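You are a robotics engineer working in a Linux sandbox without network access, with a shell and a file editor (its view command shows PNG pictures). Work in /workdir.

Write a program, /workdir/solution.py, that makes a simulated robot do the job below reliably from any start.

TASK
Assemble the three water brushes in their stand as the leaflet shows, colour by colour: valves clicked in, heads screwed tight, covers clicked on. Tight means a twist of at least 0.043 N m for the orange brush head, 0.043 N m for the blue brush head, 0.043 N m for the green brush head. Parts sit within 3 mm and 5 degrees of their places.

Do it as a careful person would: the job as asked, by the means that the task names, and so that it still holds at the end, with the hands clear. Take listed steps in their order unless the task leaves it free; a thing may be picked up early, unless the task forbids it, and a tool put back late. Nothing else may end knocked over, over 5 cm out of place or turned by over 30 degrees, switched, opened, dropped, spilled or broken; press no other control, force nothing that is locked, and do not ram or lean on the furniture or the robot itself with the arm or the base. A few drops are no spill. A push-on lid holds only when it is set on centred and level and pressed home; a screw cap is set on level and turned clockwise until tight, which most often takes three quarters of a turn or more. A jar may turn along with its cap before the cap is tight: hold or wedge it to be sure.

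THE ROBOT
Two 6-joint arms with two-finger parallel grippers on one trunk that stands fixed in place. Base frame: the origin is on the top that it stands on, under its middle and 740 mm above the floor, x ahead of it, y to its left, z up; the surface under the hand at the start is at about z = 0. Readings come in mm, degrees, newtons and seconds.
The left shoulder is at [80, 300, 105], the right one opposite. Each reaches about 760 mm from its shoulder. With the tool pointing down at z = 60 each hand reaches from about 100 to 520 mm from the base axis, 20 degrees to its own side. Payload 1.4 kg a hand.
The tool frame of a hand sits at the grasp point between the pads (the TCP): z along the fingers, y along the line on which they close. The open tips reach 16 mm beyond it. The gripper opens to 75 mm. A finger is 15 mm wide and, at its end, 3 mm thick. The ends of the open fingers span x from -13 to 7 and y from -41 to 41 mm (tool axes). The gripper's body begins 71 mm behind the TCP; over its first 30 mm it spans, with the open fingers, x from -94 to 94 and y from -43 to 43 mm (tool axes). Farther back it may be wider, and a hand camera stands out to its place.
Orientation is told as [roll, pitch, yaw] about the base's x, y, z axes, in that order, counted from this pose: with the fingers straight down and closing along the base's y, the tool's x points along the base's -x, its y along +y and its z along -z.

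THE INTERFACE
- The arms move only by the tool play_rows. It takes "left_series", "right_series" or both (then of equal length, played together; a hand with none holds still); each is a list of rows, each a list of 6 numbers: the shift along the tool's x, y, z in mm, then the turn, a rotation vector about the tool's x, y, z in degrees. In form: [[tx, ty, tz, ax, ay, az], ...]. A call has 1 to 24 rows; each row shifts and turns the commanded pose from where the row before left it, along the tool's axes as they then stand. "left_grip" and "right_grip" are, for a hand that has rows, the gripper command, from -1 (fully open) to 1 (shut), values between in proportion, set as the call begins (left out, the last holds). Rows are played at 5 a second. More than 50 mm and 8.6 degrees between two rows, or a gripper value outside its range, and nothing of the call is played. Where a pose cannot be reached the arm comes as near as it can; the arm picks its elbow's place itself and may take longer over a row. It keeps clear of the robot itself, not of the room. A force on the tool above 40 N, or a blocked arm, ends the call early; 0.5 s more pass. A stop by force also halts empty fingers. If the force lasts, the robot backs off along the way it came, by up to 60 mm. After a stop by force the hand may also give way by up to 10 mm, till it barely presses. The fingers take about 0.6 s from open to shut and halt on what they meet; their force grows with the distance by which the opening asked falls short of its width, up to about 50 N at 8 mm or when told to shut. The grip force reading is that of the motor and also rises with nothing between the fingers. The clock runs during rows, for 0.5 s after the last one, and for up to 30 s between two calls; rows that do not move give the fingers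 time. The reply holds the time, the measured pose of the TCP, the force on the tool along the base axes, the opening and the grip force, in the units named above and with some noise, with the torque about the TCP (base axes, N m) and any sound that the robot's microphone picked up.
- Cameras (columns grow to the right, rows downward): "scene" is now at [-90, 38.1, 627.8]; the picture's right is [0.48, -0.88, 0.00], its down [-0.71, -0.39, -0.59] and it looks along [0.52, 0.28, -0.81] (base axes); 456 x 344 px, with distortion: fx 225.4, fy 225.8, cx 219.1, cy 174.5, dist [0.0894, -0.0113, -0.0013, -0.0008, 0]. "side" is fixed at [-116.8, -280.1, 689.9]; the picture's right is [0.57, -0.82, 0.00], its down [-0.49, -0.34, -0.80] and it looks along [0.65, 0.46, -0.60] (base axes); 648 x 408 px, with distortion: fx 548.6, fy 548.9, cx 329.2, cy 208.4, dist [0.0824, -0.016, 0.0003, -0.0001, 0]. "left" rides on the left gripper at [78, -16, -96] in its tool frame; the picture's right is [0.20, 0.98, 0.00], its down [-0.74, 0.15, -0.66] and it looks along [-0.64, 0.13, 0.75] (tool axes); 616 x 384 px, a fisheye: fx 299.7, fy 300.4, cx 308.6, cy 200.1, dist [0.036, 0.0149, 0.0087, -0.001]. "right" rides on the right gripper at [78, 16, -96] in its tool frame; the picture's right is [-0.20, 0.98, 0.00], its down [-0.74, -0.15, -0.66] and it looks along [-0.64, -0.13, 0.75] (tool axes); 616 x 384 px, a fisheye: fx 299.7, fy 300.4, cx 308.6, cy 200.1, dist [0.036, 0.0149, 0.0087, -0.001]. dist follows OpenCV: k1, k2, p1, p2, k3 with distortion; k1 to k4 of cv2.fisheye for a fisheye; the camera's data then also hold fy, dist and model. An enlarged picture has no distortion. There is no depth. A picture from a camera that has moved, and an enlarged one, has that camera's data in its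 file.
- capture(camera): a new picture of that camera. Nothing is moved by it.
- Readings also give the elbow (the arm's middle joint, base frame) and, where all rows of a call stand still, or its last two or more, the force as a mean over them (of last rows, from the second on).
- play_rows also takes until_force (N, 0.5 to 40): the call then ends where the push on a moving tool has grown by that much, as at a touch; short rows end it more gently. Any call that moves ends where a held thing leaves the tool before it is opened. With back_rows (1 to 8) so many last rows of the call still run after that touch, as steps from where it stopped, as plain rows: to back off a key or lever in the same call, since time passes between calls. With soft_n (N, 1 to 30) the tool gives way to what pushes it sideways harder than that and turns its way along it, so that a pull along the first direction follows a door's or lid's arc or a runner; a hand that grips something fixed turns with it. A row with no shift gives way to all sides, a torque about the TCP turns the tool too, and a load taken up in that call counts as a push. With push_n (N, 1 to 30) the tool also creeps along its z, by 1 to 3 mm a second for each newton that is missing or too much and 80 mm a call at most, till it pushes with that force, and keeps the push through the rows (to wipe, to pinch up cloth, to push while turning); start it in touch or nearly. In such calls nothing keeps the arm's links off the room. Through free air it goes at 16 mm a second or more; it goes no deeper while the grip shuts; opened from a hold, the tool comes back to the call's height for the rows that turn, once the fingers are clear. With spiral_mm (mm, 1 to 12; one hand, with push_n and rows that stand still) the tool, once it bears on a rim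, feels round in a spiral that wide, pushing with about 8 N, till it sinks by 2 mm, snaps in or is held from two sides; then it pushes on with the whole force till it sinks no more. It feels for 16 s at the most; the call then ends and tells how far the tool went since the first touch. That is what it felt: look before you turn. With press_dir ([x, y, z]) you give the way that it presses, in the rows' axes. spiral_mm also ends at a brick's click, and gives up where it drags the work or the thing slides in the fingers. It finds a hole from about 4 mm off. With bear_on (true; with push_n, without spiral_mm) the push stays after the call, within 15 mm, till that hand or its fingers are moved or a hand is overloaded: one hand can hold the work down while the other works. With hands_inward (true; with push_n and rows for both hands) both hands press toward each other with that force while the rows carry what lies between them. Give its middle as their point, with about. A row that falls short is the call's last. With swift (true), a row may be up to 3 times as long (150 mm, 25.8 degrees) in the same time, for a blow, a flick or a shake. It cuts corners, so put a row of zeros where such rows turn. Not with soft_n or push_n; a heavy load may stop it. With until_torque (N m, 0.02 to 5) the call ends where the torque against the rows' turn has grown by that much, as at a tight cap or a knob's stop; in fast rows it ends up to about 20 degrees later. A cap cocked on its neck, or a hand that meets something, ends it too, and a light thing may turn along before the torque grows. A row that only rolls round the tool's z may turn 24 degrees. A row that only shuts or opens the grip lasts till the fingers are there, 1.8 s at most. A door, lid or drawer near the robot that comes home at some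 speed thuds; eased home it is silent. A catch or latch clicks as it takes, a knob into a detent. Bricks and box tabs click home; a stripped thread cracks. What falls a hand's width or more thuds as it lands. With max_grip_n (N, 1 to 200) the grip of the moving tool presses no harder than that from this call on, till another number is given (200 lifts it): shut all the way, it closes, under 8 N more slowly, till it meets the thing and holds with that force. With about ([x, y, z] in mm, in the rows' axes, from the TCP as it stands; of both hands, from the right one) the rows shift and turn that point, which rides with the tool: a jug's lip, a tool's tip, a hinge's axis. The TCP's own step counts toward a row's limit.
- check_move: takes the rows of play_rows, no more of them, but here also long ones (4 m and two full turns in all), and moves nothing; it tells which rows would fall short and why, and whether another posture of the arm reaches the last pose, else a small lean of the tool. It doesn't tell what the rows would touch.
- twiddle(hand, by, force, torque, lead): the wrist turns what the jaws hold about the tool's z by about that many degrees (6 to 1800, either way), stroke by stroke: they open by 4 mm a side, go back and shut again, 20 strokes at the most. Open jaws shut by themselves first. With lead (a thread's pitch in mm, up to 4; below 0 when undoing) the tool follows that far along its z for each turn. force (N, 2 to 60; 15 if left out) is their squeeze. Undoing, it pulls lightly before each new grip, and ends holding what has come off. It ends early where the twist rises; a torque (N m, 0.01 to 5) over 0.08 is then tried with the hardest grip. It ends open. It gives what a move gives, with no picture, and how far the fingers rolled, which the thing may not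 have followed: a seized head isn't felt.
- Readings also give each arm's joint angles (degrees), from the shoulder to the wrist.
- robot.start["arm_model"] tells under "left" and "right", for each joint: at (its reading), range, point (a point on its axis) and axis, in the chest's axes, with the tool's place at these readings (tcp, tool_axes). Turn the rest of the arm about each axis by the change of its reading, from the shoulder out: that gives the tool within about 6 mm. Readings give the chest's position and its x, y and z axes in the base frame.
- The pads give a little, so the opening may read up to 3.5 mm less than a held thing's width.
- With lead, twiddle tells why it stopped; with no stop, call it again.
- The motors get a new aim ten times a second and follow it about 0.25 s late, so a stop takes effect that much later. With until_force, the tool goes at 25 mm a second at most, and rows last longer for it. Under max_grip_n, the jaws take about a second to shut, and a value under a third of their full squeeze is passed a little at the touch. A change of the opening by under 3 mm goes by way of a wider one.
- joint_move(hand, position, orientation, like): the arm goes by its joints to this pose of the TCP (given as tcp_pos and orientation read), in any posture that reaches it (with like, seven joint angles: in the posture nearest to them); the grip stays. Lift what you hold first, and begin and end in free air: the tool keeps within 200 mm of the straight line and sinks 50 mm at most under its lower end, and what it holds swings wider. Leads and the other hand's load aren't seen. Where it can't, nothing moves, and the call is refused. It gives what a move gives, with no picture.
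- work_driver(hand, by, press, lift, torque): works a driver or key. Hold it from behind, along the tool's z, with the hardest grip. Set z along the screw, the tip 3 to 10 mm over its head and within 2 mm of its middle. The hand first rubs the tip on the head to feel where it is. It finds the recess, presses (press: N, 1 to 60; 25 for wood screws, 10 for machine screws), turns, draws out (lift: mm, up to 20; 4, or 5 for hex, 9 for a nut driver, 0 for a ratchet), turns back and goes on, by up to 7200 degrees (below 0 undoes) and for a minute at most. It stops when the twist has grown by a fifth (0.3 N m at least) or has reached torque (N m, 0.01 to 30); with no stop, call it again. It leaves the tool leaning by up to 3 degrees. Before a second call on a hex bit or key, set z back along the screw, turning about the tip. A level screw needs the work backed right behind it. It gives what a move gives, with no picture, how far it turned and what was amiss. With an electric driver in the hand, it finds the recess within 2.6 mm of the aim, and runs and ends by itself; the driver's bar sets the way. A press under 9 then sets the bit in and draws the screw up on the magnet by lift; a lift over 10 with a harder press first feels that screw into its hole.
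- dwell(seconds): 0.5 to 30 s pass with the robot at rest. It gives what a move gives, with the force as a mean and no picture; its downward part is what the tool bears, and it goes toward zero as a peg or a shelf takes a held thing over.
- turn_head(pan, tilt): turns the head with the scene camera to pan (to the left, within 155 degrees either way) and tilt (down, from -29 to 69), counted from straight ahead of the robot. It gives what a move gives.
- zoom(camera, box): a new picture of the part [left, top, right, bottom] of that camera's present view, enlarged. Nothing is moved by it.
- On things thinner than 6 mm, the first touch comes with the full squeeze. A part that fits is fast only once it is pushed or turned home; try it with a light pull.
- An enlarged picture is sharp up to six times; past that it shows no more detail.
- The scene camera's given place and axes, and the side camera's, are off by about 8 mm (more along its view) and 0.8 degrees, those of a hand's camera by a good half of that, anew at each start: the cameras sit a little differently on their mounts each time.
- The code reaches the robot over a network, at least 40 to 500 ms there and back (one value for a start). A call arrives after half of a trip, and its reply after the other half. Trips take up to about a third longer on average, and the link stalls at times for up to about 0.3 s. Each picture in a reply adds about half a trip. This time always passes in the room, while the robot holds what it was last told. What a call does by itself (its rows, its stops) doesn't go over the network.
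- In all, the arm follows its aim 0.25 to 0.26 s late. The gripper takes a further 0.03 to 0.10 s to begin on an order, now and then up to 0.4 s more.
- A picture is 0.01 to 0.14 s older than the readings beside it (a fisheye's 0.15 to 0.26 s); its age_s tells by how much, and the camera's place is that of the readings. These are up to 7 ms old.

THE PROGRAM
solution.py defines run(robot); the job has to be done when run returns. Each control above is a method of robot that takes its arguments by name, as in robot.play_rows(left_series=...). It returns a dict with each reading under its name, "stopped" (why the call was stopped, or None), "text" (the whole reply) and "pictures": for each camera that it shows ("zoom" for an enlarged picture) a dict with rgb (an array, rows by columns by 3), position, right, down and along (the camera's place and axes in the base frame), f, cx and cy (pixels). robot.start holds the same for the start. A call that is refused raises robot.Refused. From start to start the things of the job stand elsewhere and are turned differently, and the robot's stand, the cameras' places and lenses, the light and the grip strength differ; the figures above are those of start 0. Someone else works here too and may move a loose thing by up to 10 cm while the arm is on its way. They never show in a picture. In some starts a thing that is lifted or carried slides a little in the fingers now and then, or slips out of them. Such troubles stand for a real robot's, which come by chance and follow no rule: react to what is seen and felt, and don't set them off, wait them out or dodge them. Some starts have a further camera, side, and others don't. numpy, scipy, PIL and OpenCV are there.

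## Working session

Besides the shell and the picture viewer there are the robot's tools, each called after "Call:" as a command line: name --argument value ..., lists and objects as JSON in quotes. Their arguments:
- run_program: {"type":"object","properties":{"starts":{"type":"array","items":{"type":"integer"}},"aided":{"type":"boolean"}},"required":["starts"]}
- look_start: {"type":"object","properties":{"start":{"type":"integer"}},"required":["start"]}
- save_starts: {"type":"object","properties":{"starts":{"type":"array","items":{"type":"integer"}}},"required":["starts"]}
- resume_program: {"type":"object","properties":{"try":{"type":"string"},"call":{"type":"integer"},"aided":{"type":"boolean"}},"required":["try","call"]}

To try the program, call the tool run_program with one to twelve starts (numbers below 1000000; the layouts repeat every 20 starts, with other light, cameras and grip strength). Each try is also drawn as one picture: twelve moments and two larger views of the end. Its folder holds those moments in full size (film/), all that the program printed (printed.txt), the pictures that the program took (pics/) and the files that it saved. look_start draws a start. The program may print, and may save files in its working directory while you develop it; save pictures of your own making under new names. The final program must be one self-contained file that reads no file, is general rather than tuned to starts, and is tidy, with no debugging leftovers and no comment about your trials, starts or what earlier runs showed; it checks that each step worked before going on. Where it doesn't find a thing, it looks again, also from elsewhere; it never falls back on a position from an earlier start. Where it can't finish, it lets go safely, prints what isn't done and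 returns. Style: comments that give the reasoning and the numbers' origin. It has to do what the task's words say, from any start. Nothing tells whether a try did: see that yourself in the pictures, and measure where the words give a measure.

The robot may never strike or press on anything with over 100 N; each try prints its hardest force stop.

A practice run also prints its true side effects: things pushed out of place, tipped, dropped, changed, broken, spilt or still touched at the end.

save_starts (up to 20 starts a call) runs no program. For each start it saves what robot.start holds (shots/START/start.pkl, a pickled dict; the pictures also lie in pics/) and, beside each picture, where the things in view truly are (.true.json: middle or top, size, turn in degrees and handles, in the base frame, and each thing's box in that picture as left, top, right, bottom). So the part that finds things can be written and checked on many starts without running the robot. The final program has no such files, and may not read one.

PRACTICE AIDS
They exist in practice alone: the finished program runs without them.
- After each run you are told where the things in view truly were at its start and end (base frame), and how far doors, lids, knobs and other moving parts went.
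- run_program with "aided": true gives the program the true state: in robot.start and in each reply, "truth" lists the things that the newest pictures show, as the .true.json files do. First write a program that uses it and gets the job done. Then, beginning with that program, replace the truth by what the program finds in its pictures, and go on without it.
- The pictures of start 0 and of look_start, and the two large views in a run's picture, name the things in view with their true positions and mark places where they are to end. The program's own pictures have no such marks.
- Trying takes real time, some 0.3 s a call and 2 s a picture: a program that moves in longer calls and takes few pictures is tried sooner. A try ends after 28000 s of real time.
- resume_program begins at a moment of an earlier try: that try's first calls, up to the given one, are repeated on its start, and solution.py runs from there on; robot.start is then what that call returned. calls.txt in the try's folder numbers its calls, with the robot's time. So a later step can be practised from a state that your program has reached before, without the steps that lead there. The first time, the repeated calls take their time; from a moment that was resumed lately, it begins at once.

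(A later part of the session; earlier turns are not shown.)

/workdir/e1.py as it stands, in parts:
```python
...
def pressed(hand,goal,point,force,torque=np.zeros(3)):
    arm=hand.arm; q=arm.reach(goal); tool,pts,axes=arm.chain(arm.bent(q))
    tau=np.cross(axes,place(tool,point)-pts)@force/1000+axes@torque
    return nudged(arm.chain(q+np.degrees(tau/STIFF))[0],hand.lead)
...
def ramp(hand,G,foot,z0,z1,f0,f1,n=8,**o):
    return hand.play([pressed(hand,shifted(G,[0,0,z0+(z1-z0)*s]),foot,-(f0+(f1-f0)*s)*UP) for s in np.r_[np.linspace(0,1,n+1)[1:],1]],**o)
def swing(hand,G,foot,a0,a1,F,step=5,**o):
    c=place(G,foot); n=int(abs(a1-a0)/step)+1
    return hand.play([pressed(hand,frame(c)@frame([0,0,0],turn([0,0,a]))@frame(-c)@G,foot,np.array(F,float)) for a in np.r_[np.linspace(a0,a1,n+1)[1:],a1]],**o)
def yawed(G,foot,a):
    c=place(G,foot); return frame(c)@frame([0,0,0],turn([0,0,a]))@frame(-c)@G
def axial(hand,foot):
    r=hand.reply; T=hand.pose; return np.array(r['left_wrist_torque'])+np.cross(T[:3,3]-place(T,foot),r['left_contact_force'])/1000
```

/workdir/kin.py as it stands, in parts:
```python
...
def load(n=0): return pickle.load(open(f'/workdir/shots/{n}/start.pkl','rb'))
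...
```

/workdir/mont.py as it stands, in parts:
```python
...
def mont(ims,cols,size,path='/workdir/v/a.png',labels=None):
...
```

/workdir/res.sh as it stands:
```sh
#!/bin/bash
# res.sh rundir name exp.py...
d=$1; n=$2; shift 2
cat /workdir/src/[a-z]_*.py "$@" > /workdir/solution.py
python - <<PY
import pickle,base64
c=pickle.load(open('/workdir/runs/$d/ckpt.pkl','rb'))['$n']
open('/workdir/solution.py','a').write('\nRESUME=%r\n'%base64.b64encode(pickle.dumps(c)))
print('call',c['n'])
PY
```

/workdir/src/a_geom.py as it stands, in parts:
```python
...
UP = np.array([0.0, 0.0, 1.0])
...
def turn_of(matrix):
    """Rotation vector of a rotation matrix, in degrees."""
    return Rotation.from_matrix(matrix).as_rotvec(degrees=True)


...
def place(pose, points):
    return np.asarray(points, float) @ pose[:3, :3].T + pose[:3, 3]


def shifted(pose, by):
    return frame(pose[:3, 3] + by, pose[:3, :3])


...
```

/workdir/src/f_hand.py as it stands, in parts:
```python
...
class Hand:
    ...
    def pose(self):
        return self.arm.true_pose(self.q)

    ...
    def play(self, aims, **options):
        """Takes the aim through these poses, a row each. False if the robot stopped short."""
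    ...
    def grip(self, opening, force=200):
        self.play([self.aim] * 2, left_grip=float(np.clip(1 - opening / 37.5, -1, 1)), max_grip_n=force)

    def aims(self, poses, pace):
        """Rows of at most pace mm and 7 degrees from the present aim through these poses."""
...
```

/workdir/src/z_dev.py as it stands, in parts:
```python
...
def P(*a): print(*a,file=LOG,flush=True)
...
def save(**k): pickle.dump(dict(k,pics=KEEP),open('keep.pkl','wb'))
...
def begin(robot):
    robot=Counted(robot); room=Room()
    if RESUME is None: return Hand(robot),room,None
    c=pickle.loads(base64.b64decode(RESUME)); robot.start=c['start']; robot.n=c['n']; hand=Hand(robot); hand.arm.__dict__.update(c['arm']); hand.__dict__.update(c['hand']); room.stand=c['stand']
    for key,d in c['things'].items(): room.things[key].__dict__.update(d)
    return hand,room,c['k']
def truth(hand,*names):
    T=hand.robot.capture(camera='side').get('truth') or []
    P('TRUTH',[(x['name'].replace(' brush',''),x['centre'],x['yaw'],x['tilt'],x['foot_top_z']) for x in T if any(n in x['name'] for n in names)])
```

```bash
cd /workdir; tail -3 runs/034_start0/calls.txt | cut -c1-150; cat > x8.py <<'E'
def run(robot):
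    hand,room,K=begin(robot); arm=hand.arm; hand.robot.n=259
    try:
        b=room.things['blue','barrel']; t=room.things['blue','head']; hold=K['hold']; foot=hold[:3,3]
        top=lambda: place(b.pose,[0,0,104]); rel=lambda: place(hand.pose,foot)-top(); G=shifted(K['G'],-8*UP); f=0
        for F in (0,10,20):
            ramp(hand,G,foot,0,0,f,F,6); a=0
            for tq in (0.1,0.07,0.05,0.035,0.02):
                ok=swing(hand,G,foot,a,a-24,[0,0,-F],3,until_torque=tq); P('AX',F,tq,ok,hand.reply['stopped'],axial(hand,foot)); truth(hand,'blue brush'); a-=24
                if not ok: break
            if not ok: hand.play(hand.aims([pressed(hand,yawed(G,foot,a),foot,0*UP)],10))
            else: ramp(hand,yawed(G,foot,a),foot,0,0,F,0,6)
            hand.grip(27); swing(hand,G,foot,a,0,[0,0,0],7); hand.play([hand.aim],left_grip=1,max_grip_n=200); hand.play([hand.aim]); 
    finally: save()
E
./res.sh 034_start0 stroke4 e1.py x8.py
```

```text
257 552.7 s play_rows
258 553.9 s play_rows
259 554.8 s play_rows
call 226
```

Call:
resume_program --try "034_start0" --call 259 --aided true

```text
start 0: the program ran to its end; ended at 656 s after 48 calls; force stops 0; side effects: brushes head blue is still touched; picture: runs/035_start0/film.png
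truly, at the start (base frame, mm): orange brush barrel middle [721.0, 189.0, 22.0], turned 90.0 degrees; blue brush barrel middle [721.0, 129.0, 22.0], turned 90.0 degrees; green brush barrel middle [721.0, 249.0, 22.0], turned 90.0 degrees; orange brush valve middle [335.0, 130.0, 22.0], turned 180.0 degrees; orange brush head middle [270.0, 250.0, 39.0], turned 180.0 degrees; orange bristle cover middle [205.0, 190.0, 33.0], turned 180.0 degrees; blue brush valve middle [335.0, 250.0, 22.0], turned 180.0 degrees; blue brush head middle [270.0, 190.0, 40.0], turned 180.0 degrees; blue bristle cover middle [205.0, 130.0, 33.0], turned 180.0 degrees; green brush valve middle [335.0, 190.0, 22.0], turned 180.0 degrees; green brush head middle [270.0, 130.0, 42.0], turned 180.0 degrees; green bristle cover middle [205.0, 250.0, 33.0], turned 180.0 degrees; water brush stand middle [485.0, 180.0, 29.0], turned 180.0 degrees; brush project board middle [485.0, 160.0, 12.0], turned 180.0 degrees; water brush leaflet middle [538.0, -149.0, 133.0], turned 178.0 degrees
truly, at the end (base frame, mm): orange brush barrel middle [721.0, 189.0, 22.0], turned 90.0 degrees; blue brush barrel middle [485.0, 180.0, 70.0], turned 34.0 degrees; green brush barrel middle [721.0, 249.0, 22.0], turned 90.0 degrees; orange brush valve middle [335.0, 130.0, 22.0], turned -180.0 degrees; orange brush head middle [270.0, 250.0, 39.0], turned 180.0 degrees; orange bristle cover middle [205.0, 190.0, 33.0], turned 180.0 degrees; blue brush head middle [484.0, 181.0, 145.0], turned -6.0 degrees; blue bristle cover middle [205.0, 130.0, 33.0], turned 180.0 degrees; green brush valve middle [335.0, 190.0, 22.0], turned -180.0 degrees; green brush head middle [270.0, 130.0, 42.0], turned 180.0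 degrees; green bristle cover middle [205.0, 250.0, 33.0], turned 180.0 degrees; water brush stand middle [485.0, 180.0, 29.0], turned 180.0 degrees; brush project board middle [485.0, 160.0, 12.0], turned 180.0 degrees; water brush leaflet middle [538.0, -149.0, 133.0], turned 178.0 degrees
```

```bash
cd /workdir; ls runs | tail -1; grep -E "^(TRUTH|AX|miss|CHECK)|heard" runs/035_start0/log.txt | cut -c1-260 | sed "s/('blue valve[^)]*), //"
```

```text
035_start0
AX 0 0.1 True None [0.05 0.08 0.02]
TRUTH [('blue barrel', [486.0, 179.0, 69.0], 4.0, 1, [17.0, 121.0]), ('blue head', [485.0, 178.0, 144.0], -35.0, 1, [113.0, 175.0])]
AX 0 0.07 True None [0.06 0.09 0.05]
TRUTH [('blue barrel', [485.0, 179.0, 69.0], -20.0, 1, [17.0, 121.0]), ('blue head', [485.0, 178.0, 144.0], -59.0, 1, [113.0, 175.0])]
AX 0 0.05 True None [0.05 0.08 0.07]
TRUTH [('blue barrel', [485.0, 179.0, 69.0], -44.0, 2, [17.0, 121.0]), ('blue head', [484.0, 177.0, 144.0], -83.0, 2, [113.0, 176.0])]
AX 0 0.035 True None [ 0.   -0.13  0.07]
TRUTH [('blue barrel', [485.0, 179.0, 69.0], -68.0, 2, [17.0, 121.0]), ('blue head', [484.0, 177.0, 144.0], -107.0, 2, [113.0, 175.0])]
AX 0 0.02 True None [0.09 0.03 0.  ]
TRUTH [('blue barrel', [485.0, 179.0, 69.0], -92.0, 2, [17.0, 121.0]), ('blue head', [483.0, 178.0, 144.0], -131.0, 2, [113.0, 175.0])]
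AX 10 0.1 True None [ 0.05 -0.03  0.04]
TRUTH [('blue barrel', [486.0, 179.0, 69.0], -114.0, 1, [17.0, 121.0]), ('blue head', [486.0, 178.0, 144.0], -153.0, 1, [113.0, 175.0])]
AX 10 0.07 True None [ 0.08 -0.    0.04]
TRUTH [('blue barrel', [486.0, 180.0, 69.0], -138.0, 1, [17.0, 121.0]), ('blue head', [485.0, 179.0, 144.0], -177.0, 1, [113.0, 175.0])]
AX 10 0.05 True None [ 0.04 -0.05  0.03]
TRUTH [('blue barrel', [485.0, 179.0, 69.0], -162.0, 1, [17.0, 121.0]), ('blue head', [485.0, 178.0, 144.0], 159.0, 1, [113.0, 175.0])]
AX 10 0.035 True None [-0.02 -0.06  0.06]
TRUTH [('blue barrel', [485.0, 179.0, 69.0], 174.0, 1, [17.0, 121.0]), ('blue head', [484.0, 178.0, 144.0], 135.0, 1, [113.0, 175.0])]
AX 10 0.02 True None [ 0.03 -0.03  0.05]
TRUTH [('blue barrel', [485.0, 179.0, 69.0], 150.0, 1, [17.0, 121.0]), ('blue head', [484.0, 178.0, 144.0], 111.0, 1, [113.0, 175.0])]
AX 20 0.1 True None [ 0.07 -0.    0.04]
TRUTH [('blue barrel', [486.0, 179.0, 69.0], 127.0, 1, [16.0, 121.0]), ('blue head', [486.0, 179.0, 144.0], 88.0, 1, [113.0, 175.0])]
AX 20 0.07 True None [ 0.01 -0.05 -0.01]
TRUTH [('blue barrel', [486.0, 179.0, 69.0], 104.0, 1, [16.0, 121.0]), ('blue head', [485.0, 179.0, 144.0], 64.0, 1, [112.0, 175.0])]
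AX 20 0.05 True None [ 0.06 -0.07  0.06]
TRUTH [('blue barrel', [486.0, 179.0, 69.0], 80.0, 1, [16.0, 121.0]), ('blue head', [485.0, 178.0, 144.0], 41.0, 1, [112.0, 175.0])]
AX 20 0.035 True None [-0.02  0.01  0.05]
TRUTH [('blue barrel', [485.0, 179.0, 69.0], 56.0, 1, [16.0, 121.0]), ('blue head', [485.0, 178.0, 144.0], 16.0, 1, [112.0, 175.0])]
AX 20 0.02 False stopped in row 3 (left hand): the torque grew by the amount asked; the commanded pose is now the measured one [-0.07  0.02 -0.04]
TRUTH [('blue barrel', [486.0, 179.0, 70.0], 53.0, 2, [17.0, 122.0]), ('blue head', [487.0, 177.0, 145.0], 13.0, 2, [114.0, 176.0])]
```

```bash
cd /workdir; cat > x8.py <<'E'
def run(robot):
    hand,room,K=begin(robot); arm=hand.arm; hand.robot.n=259
    try:
        b=room.things['blue','barrel']; t=room.things['blue','head']; hold=K['hold']; foot=hold[:3,3]
        top=lambda: place(b.pose,[0,0,104]); rel=lambda: place(hand.pose,foot)-top(); G=shifted(K['G'],-8*UP); f=0
        def back(a,g):
            hand.grip(27); swing(hand,G,foot,a,0,[0,0,0],7); hand.play([hand.aim]*(12 if g<8 else 5),left_grip=1,max_grip_n=g)
        a=0
        for g in (1,2,3,4,6):
            back(a,g); truth(hand,'blue brush'); swing(hand,G,foot,0,-40,[0,0,0],5); a=-40; P('AX grip',g,hand.reply['left_gripper_force'],hand.opening,axial(hand,foot)); truth(hand,'blue brush')
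        back(a,200); swing(hand,G,foot,0,-100,[0,0,0],8.3); P('AX fast'); truth(hand,'blue brush')
        back(-100,200); swing(hand,G,foot,0,-100,[0,0,0],21,swift=True); P('AX swift'); truth(hand,'blue brush')
        for Fx in (2,4):
            back(-100,200); hand.play([pressed(hand,G,foot,np.array([Fx,0,-8])*s) for s in (.25,.5,.75,1,1)]); swing(hand,G,foot,0,-100,[Fx,0,-8],5); P('AX wedge',Fx,axial(hand,foot)); truth(hand,'blue brush','stand')
            hand.play([pressed(hand,yawed(G,foot,-100),foot,np.array([Fx,0,-8])*s) for s in (.75,.5,.25,0,0)])
        for g in (2,4):
            back(-100 if g==2 else 0,g); P('AX axial',g,rel())
            for F in (2,4,6,8,10):
                ramp(hand,G,foot,0,0,F-2,F,3); P('AX',F,rel(),hand.reply['left_contact_force'])
                if rel()[2]<-16: break
            hand.grip(27); hand.play(hand.aims([pressed(hand,G,foot,0*UP)],10))
    finally: save()
E
./res.sh 034_start0 stroke4 e1.py x8.py
```

```text
call 226
```

Call:
resume_program --try "034_start0" --call 259 --aided true

```text
start 0: the program ran to its end; ended at 695 s after 74 calls; force stops 0; side effects: none; picture: runs/036_start0/film.png
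truly, at the start (base frame, mm): orange brush barrel middle [721.0, 189.0, 22.0], turned 90.0 degrees; blue brush barrel middle [721.0, 129.0, 22.0], turned 90.0 degrees; green brush barrel middle [721.0, 249.0, 22.0], turned 90.0 degrees; orange brush valve middle [335.0, 130.0, 22.0], turned 180.0 degrees; orange brush head middle [270.0, 250.0, 39.0], turned 180.0 degrees; orange bristle cover middle [205.0, 190.0, 33.0], turned 180.0 degrees; blue brush valve middle [335.0, 250.0, 22.0], turned 180.0 degrees; blue brush head middle [270.0, 190.0, 40.0], turned 180.0 degrees; blue bristle cover middle [205.0, 130.0, 33.0], turned 180.0 degrees; green brush valve middle [335.0, 190.0, 22.0], turned 180.0 degrees; green brush head middle [270.0, 130.0, 42.0], turned 180.0 degrees; green bristle cover middle [205.0, 250.0, 33.0], turned 180.0 degrees; water brush stand middle [485.0, 180.0, 29.0], turned 180.0 degrees; brush project board middle [485.0, 160.0, 12.0], turned 180.0 degrees; water brush leaflet middle [538.0, -149.0, 133.0], turned 178.0 degrees
truly, at the end (base frame, mm): orange brush barrel middle [721.0, 189.0, 22.0], turned 90.0 degrees; blue brush barrel middle [485.0, 179.0, 69.0], turned 153.0 degrees; green brush barrel middle [721.0, 249.0, 22.0], turned 90.0 degrees; orange brush valve middle [335.0, 130.0, 22.0], turned 180.0 degrees; orange brush head middle [270.0, 250.0, 39.0], turned 180.0 degrees; orange bristle cover middle [205.0, 190.0, 33.0], turned 180.0 degrees; blue brush head middle [485.0, 179.0, 144.0], turned 113.0 degrees; blue bristle cover middle [205.0, 130.0, 33.0], turned 180.0 degrees; green brush valve middle [335.0, 190.0, 22.0], turned 180.0 degrees; green brush head middle [270.0, 130.0, 42.0], turned 180.0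 degrees; green bristle cover middle [205.0, 250.0, 33.0], turned 180.0 degrees; water brush stand middle [485.0, 180.0, 29.0], turned 180.0 degrees; brush project board middle [485.0, 160.0, 12.0], turned 180.0 degrees; water brush leaflet middle [538.0, -149.0, 133.0], turned 178.0 degrees
```

```bash
cd /workdir; ls runs | tail -1; grep -E "^(TRUTH|AX|miss|CHECK)|heard" runs/036_start0/log.txt | cut -c1-260 | sed "s/('blue valve[^)]*), //"
```

```text
036_start0
TRUTH [('blue barrel', [486.0, 179.0, 69.0], 27.0, 0, [17.0, 121.0]), ('blue head', [486.0, 179.0, 144.0], -12.0, 0, [113.0, 175.0])]
AX grip 1 4.2 16.3 [0.1  0.04 0.09]
TRUTH [('blue barrel', [486.0, 179.0, 69.0], -12.0, 1, [17.0, 121.0]), ('blue head', [486.0, 178.0, 144.0], -51.0, 1, [113.0, 175.0])]
TRUTH [('blue barrel', [486.0, 180.0, 69.0], -13.0, 0, [17.0, 121.0]), ('blue head', [486.0, 180.0, 144.0], -52.0, 0, [113.0, 175.0])]
AX grip 2 5.1 16.0 [0.02 0.03 0.02]
TRUTH [('blue barrel', [486.0, 179.0, 69.0], -53.0, 1, [17.0, 121.0]), ('blue head', [486.0, 178.0, 144.0], -92.0, 1, [113.0, 175.0])]
TRUTH [('blue barrel', [485.0, 179.0, 69.0], -52.0, 0, [17.0, 121.0]), ('blue head', [486.0, 179.0, 144.0], -91.0, 0, [113.0, 175.0])]
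AX grip 3 4.2 16.0 [0.1  0.01 0.05]
TRUTH [('blue barrel', [486.0, 179.0, 69.0], -92.0, 1, [17.0, 121.0]), ('blue head', [486.0, 178.0, 144.0], -131.0, 1, [113.0, 175.0])]
TRUTH [('blue barrel', [486.0, 179.0, 69.0], -91.0, 0, [17.0, 121.0]), ('blue head', [486.0, 179.0, 144.0], -130.0, 0, [113.0, 175.0])]
AX grip 4 6.2 16.3 [0.04 0.08 0.07]
TRUTH [('blue barrel', [486.0, 180.0, 69.0], -130.0, 1, [17.0, 121.0]), ('blue head', [486.0, 179.0, 144.0], -169.0, 1, [113.0, 175.0])]
TRUTH [('blue barrel', [486.0, 180.0, 69.0], -130.0, 0, [17.0, 121.0]), ('blue head', [486.0, 180.0, 144.0], -169.0, 0, [113.0, 175.0])]
AX grip 6 5.9 16.3 [0.05 0.04 0.02]
TRUTH [('blue barrel', [486.0, 179.0, 69.0], -170.0, 1, [17.0, 121.0]), ('blue head', [486.0, 178.0, 144.0], 151.0, 1, [113.0, 175.0])]
AX fast
TRUTH [('blue barrel', [485.0, 179.0, 69.0], 90.0, 1, [17.0, 121.0]), ('blue head', [483.0, 178.0, 144.0], 51.0, 2, [113.0, 176.0])]
AX swift
TRUTH [('blue barrel', [485.0, 179.0, 69.0], -8.0, 2, [17.0, 121.0]), ('blue head', [483.0, 178.0, 144.0], -47.0, 2, [113.0, 176.0])]
AX wedge 2 [0.02 0.09 0.03]
TRUTH [('blue barrel', [486.0, 179.0, 69.0], -107.0, 1, [17.0, 121.0]), ('blue head', [485.0, 178.0, 144.0], -146.0, 1, [113.0, 175.0]), ('water stand', [485.0, 180.0, 29.0], 180.0, 0, [9.0, 49.0])]
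AX wedge 4 [-0.07  0.12  0.03]
TRUTH [('blue barrel', [487.0, 178.0, 69.0], 154.0, 3, [16.0, 121.0]), ('blue head', [489.0, 174.0, 144.0], 114.0, 3, [112.0, 175.0]), ('water stand', [485.0, 180.0, 29.0], 180.0, 0, [9.0, 49.0])]
AX axial 2 [ 0.27 -1.82 -5.93]
AX 2 [-0.01 -0.34 -6.22] [2.5, -1.5, 2.8]
AX 4 [-1.04 -1.98 -7.09] [0.0, -0.5, 2.5]
AX 6 [-1.19 -2.12 -9.49] [0.5, -0.4, 4.5]
AX 8 [ -3.25  -3.97 -14.98] [-1.9, 1.7, 3.5]
AX 10 [ -5.61  -3.51 -24.03] [3.0, -2.0, 4.6]
AX axial 4 [-0.56 -1.96 -9.72]
AX 2 [ -1.22  -2.25 -10.1 ] [1.6, -1.0, 2.5]
AX 4 [ -1.85  -2.44 -10.68] [-2.1, 1.3, 1.5]
AX 6 [ -1.91  -2.03 -10.99] [0.3, -0.1, 5.2]
AX 8 [ -2.29  -1.38 -12.41] [-5.0, 2.7, 4.1]
AX 10 [ -3.6   -3.29 -16.19] [4.2, -2.2, 8.3]
```

```bash
cd /workdir; cat > x8.py <<'E'
def run(robot):
    hand,room,K=begin(robot); arm=hand.arm; hand.robot.n=259
    try:
        b=room.things['blue','barrel']; t=room.things['blue','head']; hold=K['hold']; foot=hold[:3,3]
        top=lambda: place(b.pose,[0,0,104]); rel=lambda: place(hand.pose,foot)-top(); G=shifted(K['G'],-8*UP); f=0
        for F,tq,step in (([0,0,0],.03,8.3),([0,0,-15],.08,8.3),([0,0,-15],.05,8.3),([0,0,-15],.03,8.3),([4,0,-15],.08,8.3),([4,0,-15],.05,8.3),([4,0,-15],.03,8.3),([4,0,-15],.05,20)):
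            F=np.array(F); hand.play([pressed(hand,G,foot,F*s) for s in (.2,.4,.6,.8,1,1)]); t0=hand.reply['time_s']
            ok=swing(hand,G,foot,0,-100,F,step,until_torque=tq,**({'swift':True} if step>9 else {})); P('AX',F,tq,step,hand.reply['stopped'],hand.reply['time_s']-t0,axial(hand,foot)); truth(hand,'blue brush')
            a=turn_of(hand.pose[:3,:3]@G[:3,:3].T)[2]; hand.play(hand.aims([pressed(hand,yawed(G,foot,a),foot,0*UP)],10))
            hand.grip(27); swing(hand,G,foot,a,0,[0,0,0],7); hand.play([hand.aim]*5,left_grip=1,max_grip_n=200)
    finally: save()
E
./res.sh 034_start0 stroke4 e1.py x8.py; python - <<'E'
import json,glob
for n in range(20):
    seen={}
    for f in glob.glob(f'/workdir/shots/{n}/pics/*.true.json'):
        for t in (lambda d:d if isinstance(d,list) else d.get('things',d))(json.load(open(f))):
            if 'leaflet' in t['name']: seen=t
    print(n,{k:seen.get(k) for k in ('centre','size','yaw','tilt','foot_top_z')})
E
```

```text
call 226
0 {'centre': [538.0, -149.0, 133.0], 'size': [420.0, 193.0, 265.0], 'yaw': 178.0, 'tilt': 0, 'foot_top_z': [0.0, 265.0]}
1 {'centre': [531.0, -145.0, 133.0], 'size': [420.0, 193.0, 265.0], 'yaw': -177.0, 'tilt': 0, 'foot_top_z': [0.0, 265.0]}
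2 {'centre': [465.0, -142.0, 133.0], 'size': [420.0, 193.0, 265.0], 'yaw': -177.0, 'tilt': 0, 'foot_top_z': [0.0, 265.0]}
3 {'centre': [380.0, -130.0, 133.0], 'size': [420.0, 193.0, 265.0], 'yaw': -175.0, 'tilt': 0, 'foot_top_z': [0.0, 265.0]}
4 {'centre': [390.0, -130.0, 133.0], 'size': [420.0, 193.0, 265.0], 'yaw': 178.0, 'tilt': 0, 'foot_top_z': [0.0, 265.0]}
5 {'centre': [540.0, -156.0, 133.0], 'size': [420.0, 193.0, 265.0], 'yaw': 169.0, 'tilt': 0, 'foot_top_z': [0.0, 265.0]}
6 {'centre': [575.0, -146.0, 133.0], 'size': [420.0, 193.0, 265.0], 'yaw': 178.0, 'tilt': 0, 'foot_top_z': [0.0, 265.0]}
7 {'centre': [417.0, -135.0, 133.0], 'size': [420.0, 193.0, 265.0], 'yaw': -178.0, 'tilt': 0, 'foot_top_z': [0.0, 265.0]}
8 {'centre': [492.0, -156.0, 133.0], 'size': [420.0, 193.0, 265.0], 'yaw': 177.0, 'tilt': 0, 'foot_top_z': [0.0, 265.0]}
9 {'centre': [520.0, -157.0, 133.0], 'size': [420.0, 193.0, 265.0], 'yaw': -176.0, 'tilt': 0, 'foot_top_z': [0.0, 265.0]}
10 {'centre': [434.0, -121.0, 133.0], 'size': [420.0, 193.0, 265.0], 'yaw': 178.0, 'tilt': 0, 'foot_top_z': [0.0, 265.0]}
11 {'centre': [468.0, -137.0, 133.0], 'size': [420.0, 193.0, 265.0], 'yaw': 176.0, 'tilt': 0, 'foot_top_z': [0.0, 265.0]}
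12 {'centre': [536.0, -128.0, 133.0], 'size': [420.0, 193.0, 265.0], 'yaw': -179.0, 'tilt': 0, 'foot_top_z': [0.0, 265.0]}
13 {'centre': [447.0, -142.0, 133.0], 'size': [420.0, 193.0, 265.0], 'yaw': -180.0, 'tilt': 0, 'foot_top_z': [0.0, 265.0]}
14 {'centre': [408.0, -147.0, 133.0], 'size': [420.0, 193.0, 265.0], 'yaw': 174.0, 'tilt': 0, 'foot_top_z': [0.0, 265.0]}
15 {'centre': [560.0, -143.0, 133.0], 'size': [420.0, 193.0, 265.0], 'yaw': 179.0, 'tilt': 0, 'foot_top_z': [0.0, 265.0]}
16 {'centre': [561.0, -148.0, 133.0], 'size': [420.0, 193.0, 265.0], 'yaw': -175.0, 'tilt': 0, 'foot_top_z': [0.0, 265.0]}
17 {'centre': [530.0, -150.0, 133.0], 'size': [420.0, 193.0, 265.0], 'yaw': 175.0, 'tilt': 0, 'foot_top_z': [0.0, 265.0]}
18 {'centre': [408.0, -138.0, 133.0], 'size': [420.0, 193.0, 265.0], 'yaw': 176.0, 'tilt': 0, 'foot_top_z': [0.0, 265.0]}
19 {'centre': [495.0, -136.0, 133.0], 'size': [420.0, 193.0, 265.0], 'yaw': -178.0, 'tilt': 0, 'foot_top_z': [0.0, 265.0]}
```

Call:
resume_program --try "034_start0" --call 259 --aided true

```text
start 0: the program ran to its end; ended at 644 s after 56 calls; force stops 0; side effects: brushes head blue is still touched; picture: runs/037_start0/film.png
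truly, at the start (base frame, mm): orange brush barrel middle [721.0, 189.0, 22.0], turned 90.0 degrees; blue brush barrel middle [721.0, 129.0, 22.0], turned 90.0 degrees; green brush barrel middle [721.0, 249.0, 22.0], turned 90.0 degrees; orange brush valve middle [335.0, 130.0, 22.0], turned 180.0 degrees; orange brush head middle [270.0, 250.0, 39.0], turned 180.0 degrees; orange bristle cover middle [205.0, 190.0, 33.0], turned 180.0 degrees; blue brush valve middle [335.0, 250.0, 22.0], turned 180.0 degrees; blue brush head middle [270.0, 190.0, 40.0], turned 180.0 degrees; blue bristle cover middle [205.0, 130.0, 33.0], turned 180.0 degrees; green brush valve middle [335.0, 190.0, 22.0], turned 180.0 degrees; green brush head middle [270.0, 130.0, 42.0], turned 180.0 degrees; green bristle cover middle [205.0, 250.0, 33.0], turned 180.0 degrees; water brush stand middle [485.0, 180.0, 29.0], turned 180.0 degrees; brush project board middle [485.0, 160.0, 12.0], turned 180.0 degrees; water brush leaflet middle [538.0, -149.0, 133.0], turned 178.0 degrees
truly, at the end (base frame, mm): orange brush barrel middle [721.0, 189.0, 22.0], turned 90.0 degrees; blue brush barrel middle [485.0, 180.0, 69.0], turned 114.0 degrees; green brush barrel middle [721.0, 249.0, 22.0], turned 90.0 degrees; orange brush valve middle [335.0, 130.0, 22.0], turned -180.0 degrees; orange brush head middle [270.0, 250.0, 39.0], turned 180.0 degrees; orange bristle cover middle [205.0, 190.0, 33.0], turned 180.0 degrees; blue brush head middle [485.0, 181.0, 144.0], turned 64.0 degrees; blue bristle cover middle [205.0, 130.0, 33.0], turned 180.0 degrees; green brush valve middle [335.0, 190.0, 22.0], turned 180.0 degrees; green brush head middle [270.0, 130.0, 42.0], turned 180.0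 degrees; green bristle cover middle [205.0, 250.0, 33.0], turned 180.0 degrees; water brush stand middle [485.0, 180.0, 29.0], turned 180.0 degrees; brush project board middle [485.0, 160.0, 12.0], turned 180.0 degrees; water brush leaflet middle [538.0, -149.0, 133.0], turned 178.0 degrees
```

```bash
cd /workdir; ls runs | tail -1; grep -E "^(TRUTH|AX|miss|CHECK)|heard" runs/037_start0/log.txt | cut -c1-260 | sed "s/('blue valve[^)]*), //"
```

```text
037_start0
AX [0 0 0] 0.03 8.3 None 6.2999999999999545 [ 0.04 -0.01  0.01]
TRUTH [('blue barrel', [484.0, 179.0, 69.0], -72.0, 2, [17.0, 121.0]), ('blue head', [482.0, 178.0, 144.0], -111.0, 2, [113.0, 176.0])]
AX [  0   0 -15] 0.08 8.3 stopped in row 6 (left hand): the torque grew by the amount asked; the commanded pose is now the measured one 2.699999999999932 [-0.07 -0.16 -0.07]
TRUTH [('blue barrel', [485.0, 179.0, 73.0], -99.0, 1, [21.0, 125.0]), ('blue head', [486.0, 179.0, 148.0], -143.0, 1, [117.0, 179.0])]
AX [  0   0 -15] 0.05 8.3 stopped in row 3 (left hand): the torque grew by the amount asked; the commanded pose is now the measured one 1.099999999999909 [-0.06 -0.13 -0.07]
TRUTH [('blue barrel', [484.0, 180.0, 74.0], -102.0, 1, [22.0, 127.0]), ('blue head', [482.0, 180.0, 149.0], -149.0, 1, [118.0, 181.0])]
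AX [  0   0 -15] 0.03 8.3 stopped in row 2 (left hand): the torque grew by the amount asked; the commanded pose is now the measured one 1.1000000000000227 [-0.06 -0.14 -0.04]
TRUTH [('blue barrel', [484.0, 180.0, 74.0], -104.0, 0, [22.0, 126.0]), ('blue head', [484.0, 179.0, 149.0], -151.0, 0, [118.0, 181.0])]
AX [  4   0 -15] 0.08 8.3 stopped in row 4 (left hand): the torque grew by the amount asked; the commanded pose is now the measured one 2.0 [-0.04 -0.06 -0.01]
TRUTH [('blue barrel', [485.0, 180.0, 72.0], -121.0, 1, [20.0, 124.0]), ('blue head', [485.0, 179.0, 147.0], -172.0, 1, [116.0, 178.0])]
AX [  4   0 -15] 0.05 8.3 stopped in row 11 (left hand): the torque grew by the amount asked; the commanded pose is now the measured one 5.100000000000023 [-0.    0.09 -0.02]
TRUTH [('blue barrel', [486.0, 181.0, 69.0], 170.0, 1, [17.0, 122.0]), ('blue head', [486.0, 181.0, 145.0], 120.0, 0, [113.0, 176.0])]
AX [  4   0 -15] 0.03 8.3 stopped in row 3 (left hand): the torque grew by the amount asked; the commanded pose is now the measured one 1.3000000000000682 [ 0.03 -0.04 -0.02]
TRUTH [('blue barrel', [485.0, 181.0, 75.0], 159.0, 1, [23.0, 127.0]), ('blue head', [483.0, 181.0, 150.0], 109.0, 1, [119.0, 182.0])]
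AX [  4   0 -15] 0.05 20 stopped in row 4 (left hand): the torque grew by the amount asked; the commanded pose is now the measured one 1.8000000000000682 [-0.05 -0.06 -0.04]
TRUTH [('blue barrel', [486.0, 179.0, 69.0], 113.0, 1, [17.0, 121.0]), ('blue head', [485.0, 179.0, 144.0], 63.0, 1, [113.0, 176.0])]
```

```bash
cd /workdir; cat >> src/z_dev.py <<'E'
def relang(hand,c='blue'):
    T={x['name']:x for x in hand.robot.capture(camera='side').get('truth') or []}
    b,h=T.get(c+' brush barrel'),T.get(c+' brush head')
    return None if not (b and h) else ((h['yaw']-b['yaw']+180)%360-180,b['yaw'],b['foot_top_z'][0],b['tilt'])
E
cat > x8.py <<'E'
def run(robot):
    hand,room,K=begin(robot); arm=hand.arm; hand.robot.n=259
    try:
        b=room.things['blue','barrel']; t=room.things['blue','head']; hold=K['hold']; foot=hold[:3,3]
        G=shifted(K['G'],-8*UP); f=0
        for F,step in (([0,0,-15],5),([0,0,-5],8.3),([0,0,-10],8.3),([0,0,-15],8.3),([0,0,-15],8.3),([0,0,-15],12.5),([0,0,-15],20),([0,0,-22],20),([4,0,-22],20)):
            F=np.array(F); hand.play([pressed(hand,G,foot,F*s) for s in (.2,.4,.6,.8,1,1)]); t0=hand.reply['time_s']
            ok=swing(hand,G,foot,0,-99,F,step,**({'swift':True} if step>9 else {})); P('AX',F,step,hand.reply['stopped'],round(hand.reply['time_s']-t0,1),axial(hand,foot),relang(hand))
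            hand.play([pressed(hand,yawed(G,foot,-99),foot,F*s) for s in (.8,.6,.4,.2,0,0)]); P('AX   ',relang(hand))
            hand.grip(27); swing(hand,G,foot,-99,0,[0,0,0],7); hand.play([hand.aim]*5,left_grip=1,max_grip_n=200)
    finally: save()
E
./res.sh 034_start0 stroke4 e1.py x8.py
```

```text
call 226
```

Call:
resume_program --try "034_start0" --call 259 --aided true

```text
start 0: the program ran to its end; ended at 686 s after 72 calls; force stops 0; side effects: brushes head blue is still touched; picture: runs/038_start0/film.png
truly, at the start (base frame, mm): orange brush barrel middle [721.0, 189.0, 22.0], turned 90.0 degrees; blue brush barrel middle [721.0, 129.0, 22.0], turned 90.0 degrees; green brush barrel middle [721.0, 249.0, 22.0], turned 90.0 degrees; orange brush valve middle [335.0, 130.0, 22.0], turned 180.0 degrees; orange brush head middle [270.0, 250.0, 39.0], turned 180.0 degrees; orange bristle cover middle [205.0, 190.0, 33.0], turned 180.0 degrees; blue brush valve middle [335.0, 250.0, 22.0], turned 180.0 degrees; blue brush head middle [270.0, 190.0, 40.0], turned 180.0 degrees; blue bristle cover middle [205.0, 130.0, 33.0], turned 180.0 degrees; green brush valve middle [335.0, 190.0, 22.0], turned 180.0 degrees; green brush head middle [270.0, 130.0, 42.0], turned 180.0 degrees; green bristle cover middle [205.0, 250.0, 33.0], turned 180.0 degrees; water brush stand middle [485.0, 180.0, 29.0], turned 180.0 degrees; brush project board middle [485.0, 160.0, 12.0], turned 180.0 degrees; water brush leaflet middle [538.0, -149.0, 133.0], turned 178.0 degrees
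truly, at the end (base frame, mm): orange brush barrel middle [721.0, 189.0, 22.0], turned 90.0 degrees; blue brush barrel middle [486.0, 179.0, 69.0], turned -119.0 degrees; green brush barrel middle [721.0, 249.0, 22.0], turned 90.0 degrees; orange brush valve middle [335.0, 130.0, 22.0], turned -180.0 degrees; orange brush head middle [270.0, 250.0, 39.0], turned 180.0 degrees; orange bristle cover middle [205.0, 190.0, 33.0], turned 180.0 degrees; blue brush head middle [487.0, 179.0, 144.0], turned -169.0 degrees; blue bristle cover middle [205.0, 130.0, 33.0], turned 180.0 degrees; green brush valve middle [335.0, 190.0, 22.0], turned 180.0 degrees; green brush head middle [270.0, 130.0, 42.0], turned 180.0 degrees; green bristle cover middle [205.0, 250.0, 33.0], turned 180.0 degrees; water brush stand middle [485.0, 180.0, 29.0], turned 180.0 degrees; brush project board middle [485.0, 160.0, 12.0], turned 180.0 degrees; water brush leaflet middle [538.0, -149.0, 133.0], turned 178.0 degrees
```

```bash
cd /workdir; ls runs | tail -1; grep -E "^(TRUTH|AX|miss|CHECK)|heard" runs/038_start0/log.txt | cut -c1-260
```

```text
038_start0
AX [  0   0 -15] 5 None 5.0 [0.02 0.   0.04] (-50.0, -59.0, 16.0, 1)
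AX    (-50.0, -60.0, 17.0, 1)
AX [ 0  0 -5] 8.3 None 3.3 [ 0.06 -0.03  0.02] (-50.0, -158.0, 17.0, 1)
AX    (-50.0, -158.0, 17.0, 1)
AX [  0   0 -10] 8.3 None 3.3 [0.06 0.04 0.02] (-51.0, 105.0, 17.0, 1)
AX    (-50.0, 104.0, 17.0, 1)
AX [  0   0 -15] 8.3 None 3.4 [0.01 0.03 0.01] (-50.0, 6.0, 16.0, 1)
AX    (-50.0, 6.0, 17.0, 1)
AX [  0   0 -15] 8.3 None 3.3 [ 0.06 -0.1   0.1 ] (-50.0, -91.0, 16.0, 1)
AX    (-50.0, -91.0, 17.0, 1)
AX [  0   0 -15] 12.5 None 2.5 [ 0.02 -0.12  0.12] (-50.0, 171.0, 16.0, 1)
AX    (-50.0, 171.0, 17.0, 1)
AX [  0   0 -15] 20 None 1.9 [ 0.08 -0.09  0.05] (-50.0, 73.0, 16.0, 1)
AX    (-50.0, 73.0, 17.0, 1)
AX [  0   0 -22] 20 None 1.9 [ 0.03 -0.07  0.03] (-50.0, -25.0, 16.0, 1)
AX    (-50.0, -25.0, 17.0, 0)
AX [  4   0 -22] 20 None 1.9 [-0.14 -0.    0.09] (-50.0, -121.0, 16.0, 4)
AX    (-50.0, -121.0, 17.0, 3)
```

```bash
cd /workdir; ls runs/032_start0/film | head -20; python -c "
from mont import *
f=sorted(glob.glob('runs/032_start0/film/*.png'))
mont([cv2.imread(x) for x in (f[8],f[10],f[-1],f[-2])],2,(700,450))"; python - <<'E'
import pickle
s=pickle.load(open('/workdir/shots/0/start.pkl','rb')); print(s['arm_model']['left']); print([k for k in s])
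E
```

```text
00_69s.png
01_77s.png
02_98s.png
03_104s.png
04_119s.png
05_125s.png
06_143s.png
07_154s.png
08_179s.png
09_192s.png
10_221s.png
11_222s.png
{'at': [0.41, 25.52, 0.0, 76.22, 79.18, 89.65, 0.45], 'range': [[-148.0, 173.0], [-88.0, 118.0], [0.0, 0.0], [2.0, 175.0], [-88.0, 88.0], [2.0, 178.0], [-118.0, 118.0]], 'point': [[60.0, 300.0, -40.9], [80.0, 299.8, 0.0], [80.0, 299.8, 0.0], [193.8, 299.0, 238.3], [445.8, 297.2, 247.2], [484.1, 297.0, 172.5], [444.1, 297.0, 137.9]], 'axis': [[0.0, 0.0, -1.0], [0.0071, 1.0, 0.0], [0.0, 0.0, 0.0], [0.0071, 1.0, 0.0], [0.0071, 1.0, 0.0], [0.9998, -0.0071, -0.0161], [0.0161, 0.0061, 0.9999]], 'slides': [False, False, False, False, False, False, False], 'tcp': [398.0, 296.2, 7.6], 'tool_axes': [[-0.9999, -0.0007, 0.0161], [-0.0008, 1.0, -0.0061], [-0.0161, -0.0061, -0.9999]]}
['stopped', 'text', 'time_s', 'left_tcp_pos', 'left_orientation', 'left_contact_force', 'left_wrist_torque', 'left_opening', 'left_gripper_force', 'left_joint angles', 'left_elbow', 'right_tcp_pos', 'right_orientation', 'right_contact_force', 'right_wrist_torque', 'right_opening', 'right_gripper_force', 'right_joint angles', 'right_elbow', 'chest position', 'chest axes', 'head pan, tilt', 'pictures', 'arm_model']
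```

View /workdir/v/a.png

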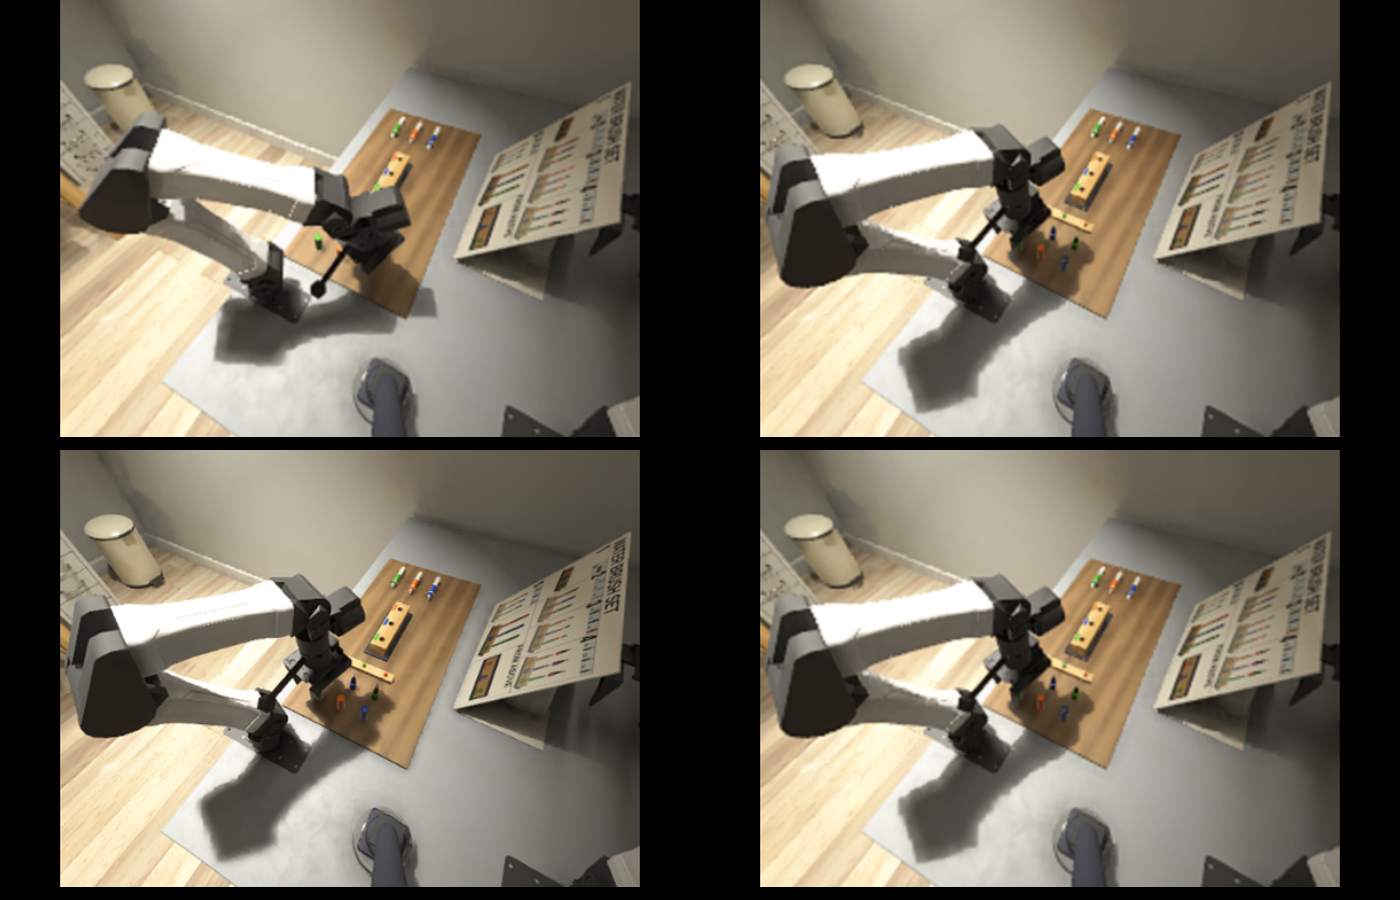

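```bash
cd /workdir; cat > t11.py <<'E'
from dev import *
def masks(rgb):
    p=cv2.GaussianBlur(rgb.astype(np.float32),(0,0),1.0); r,g,b=np.log(p+10).transpose(2,0,1)
    def ex(x):
        small=cv2.resize(x,None,fx=1/8,fy=1/8,interpolation=cv2.INTER_AREA)
        from scipy.ndimage import median_filter
        return x-cv2.resize(median_filter(small,11,mode='nearest'),x.shape[::-1])
    return (r-g>.3)&(ex(r-g)>.2)&(r-b>.7), (b-np.maximum(r,g)>.25), (g-np.maximum(r,b)>.15)
ims=[]
for n in (0,5,16,14,3,7,11,18):
    s=load(n); s=s if isinstance(s,dict) else s[0]
    rgb=s['pictures']['left']['rgb'][::-1,::-1]; o,b,g=masks(rgb); m=rgb//3; m[o]=(255,128,0); m[b]=(60,60,255); m[g]=(0,255,0)
    ims+=[np.ascontiguousarray(rgb[:,:,::-1]),np.ascontiguousarray(m[:,:,::-1])]
mont(ims,4,(462,288))
E
sed -n 1,12p kin.py | cut -c1-200; python t11.py
```

```text
import numpy as np, pickle
from scipy.spatial.transform import Rotation as Rot
from scipy.optimize import least_squares
R0=np.diag([-1.,1,-1])
def ori2R(o): return Rot.from_euler('xyz',o,degrees=True).as_matrix()@R0
def R2ori(R): return Rot.from_matrix(R@R0).as_euler('xyz',degrees=True)
def rot(axis,deg):
    a=np.asarray(axis,float); a=a/np.linalg.norm(a); t=np.radians(deg)
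    K=np.array([[0,-a[2],a[1]],[a[2],0,-a[0]],[-a[1],a[0],0]])
    return np.eye(3)+np.sin(t)*K+(1-np.cos(t))*K@K
IDX=[0,1,3,4,5,6]
class Arm:
```

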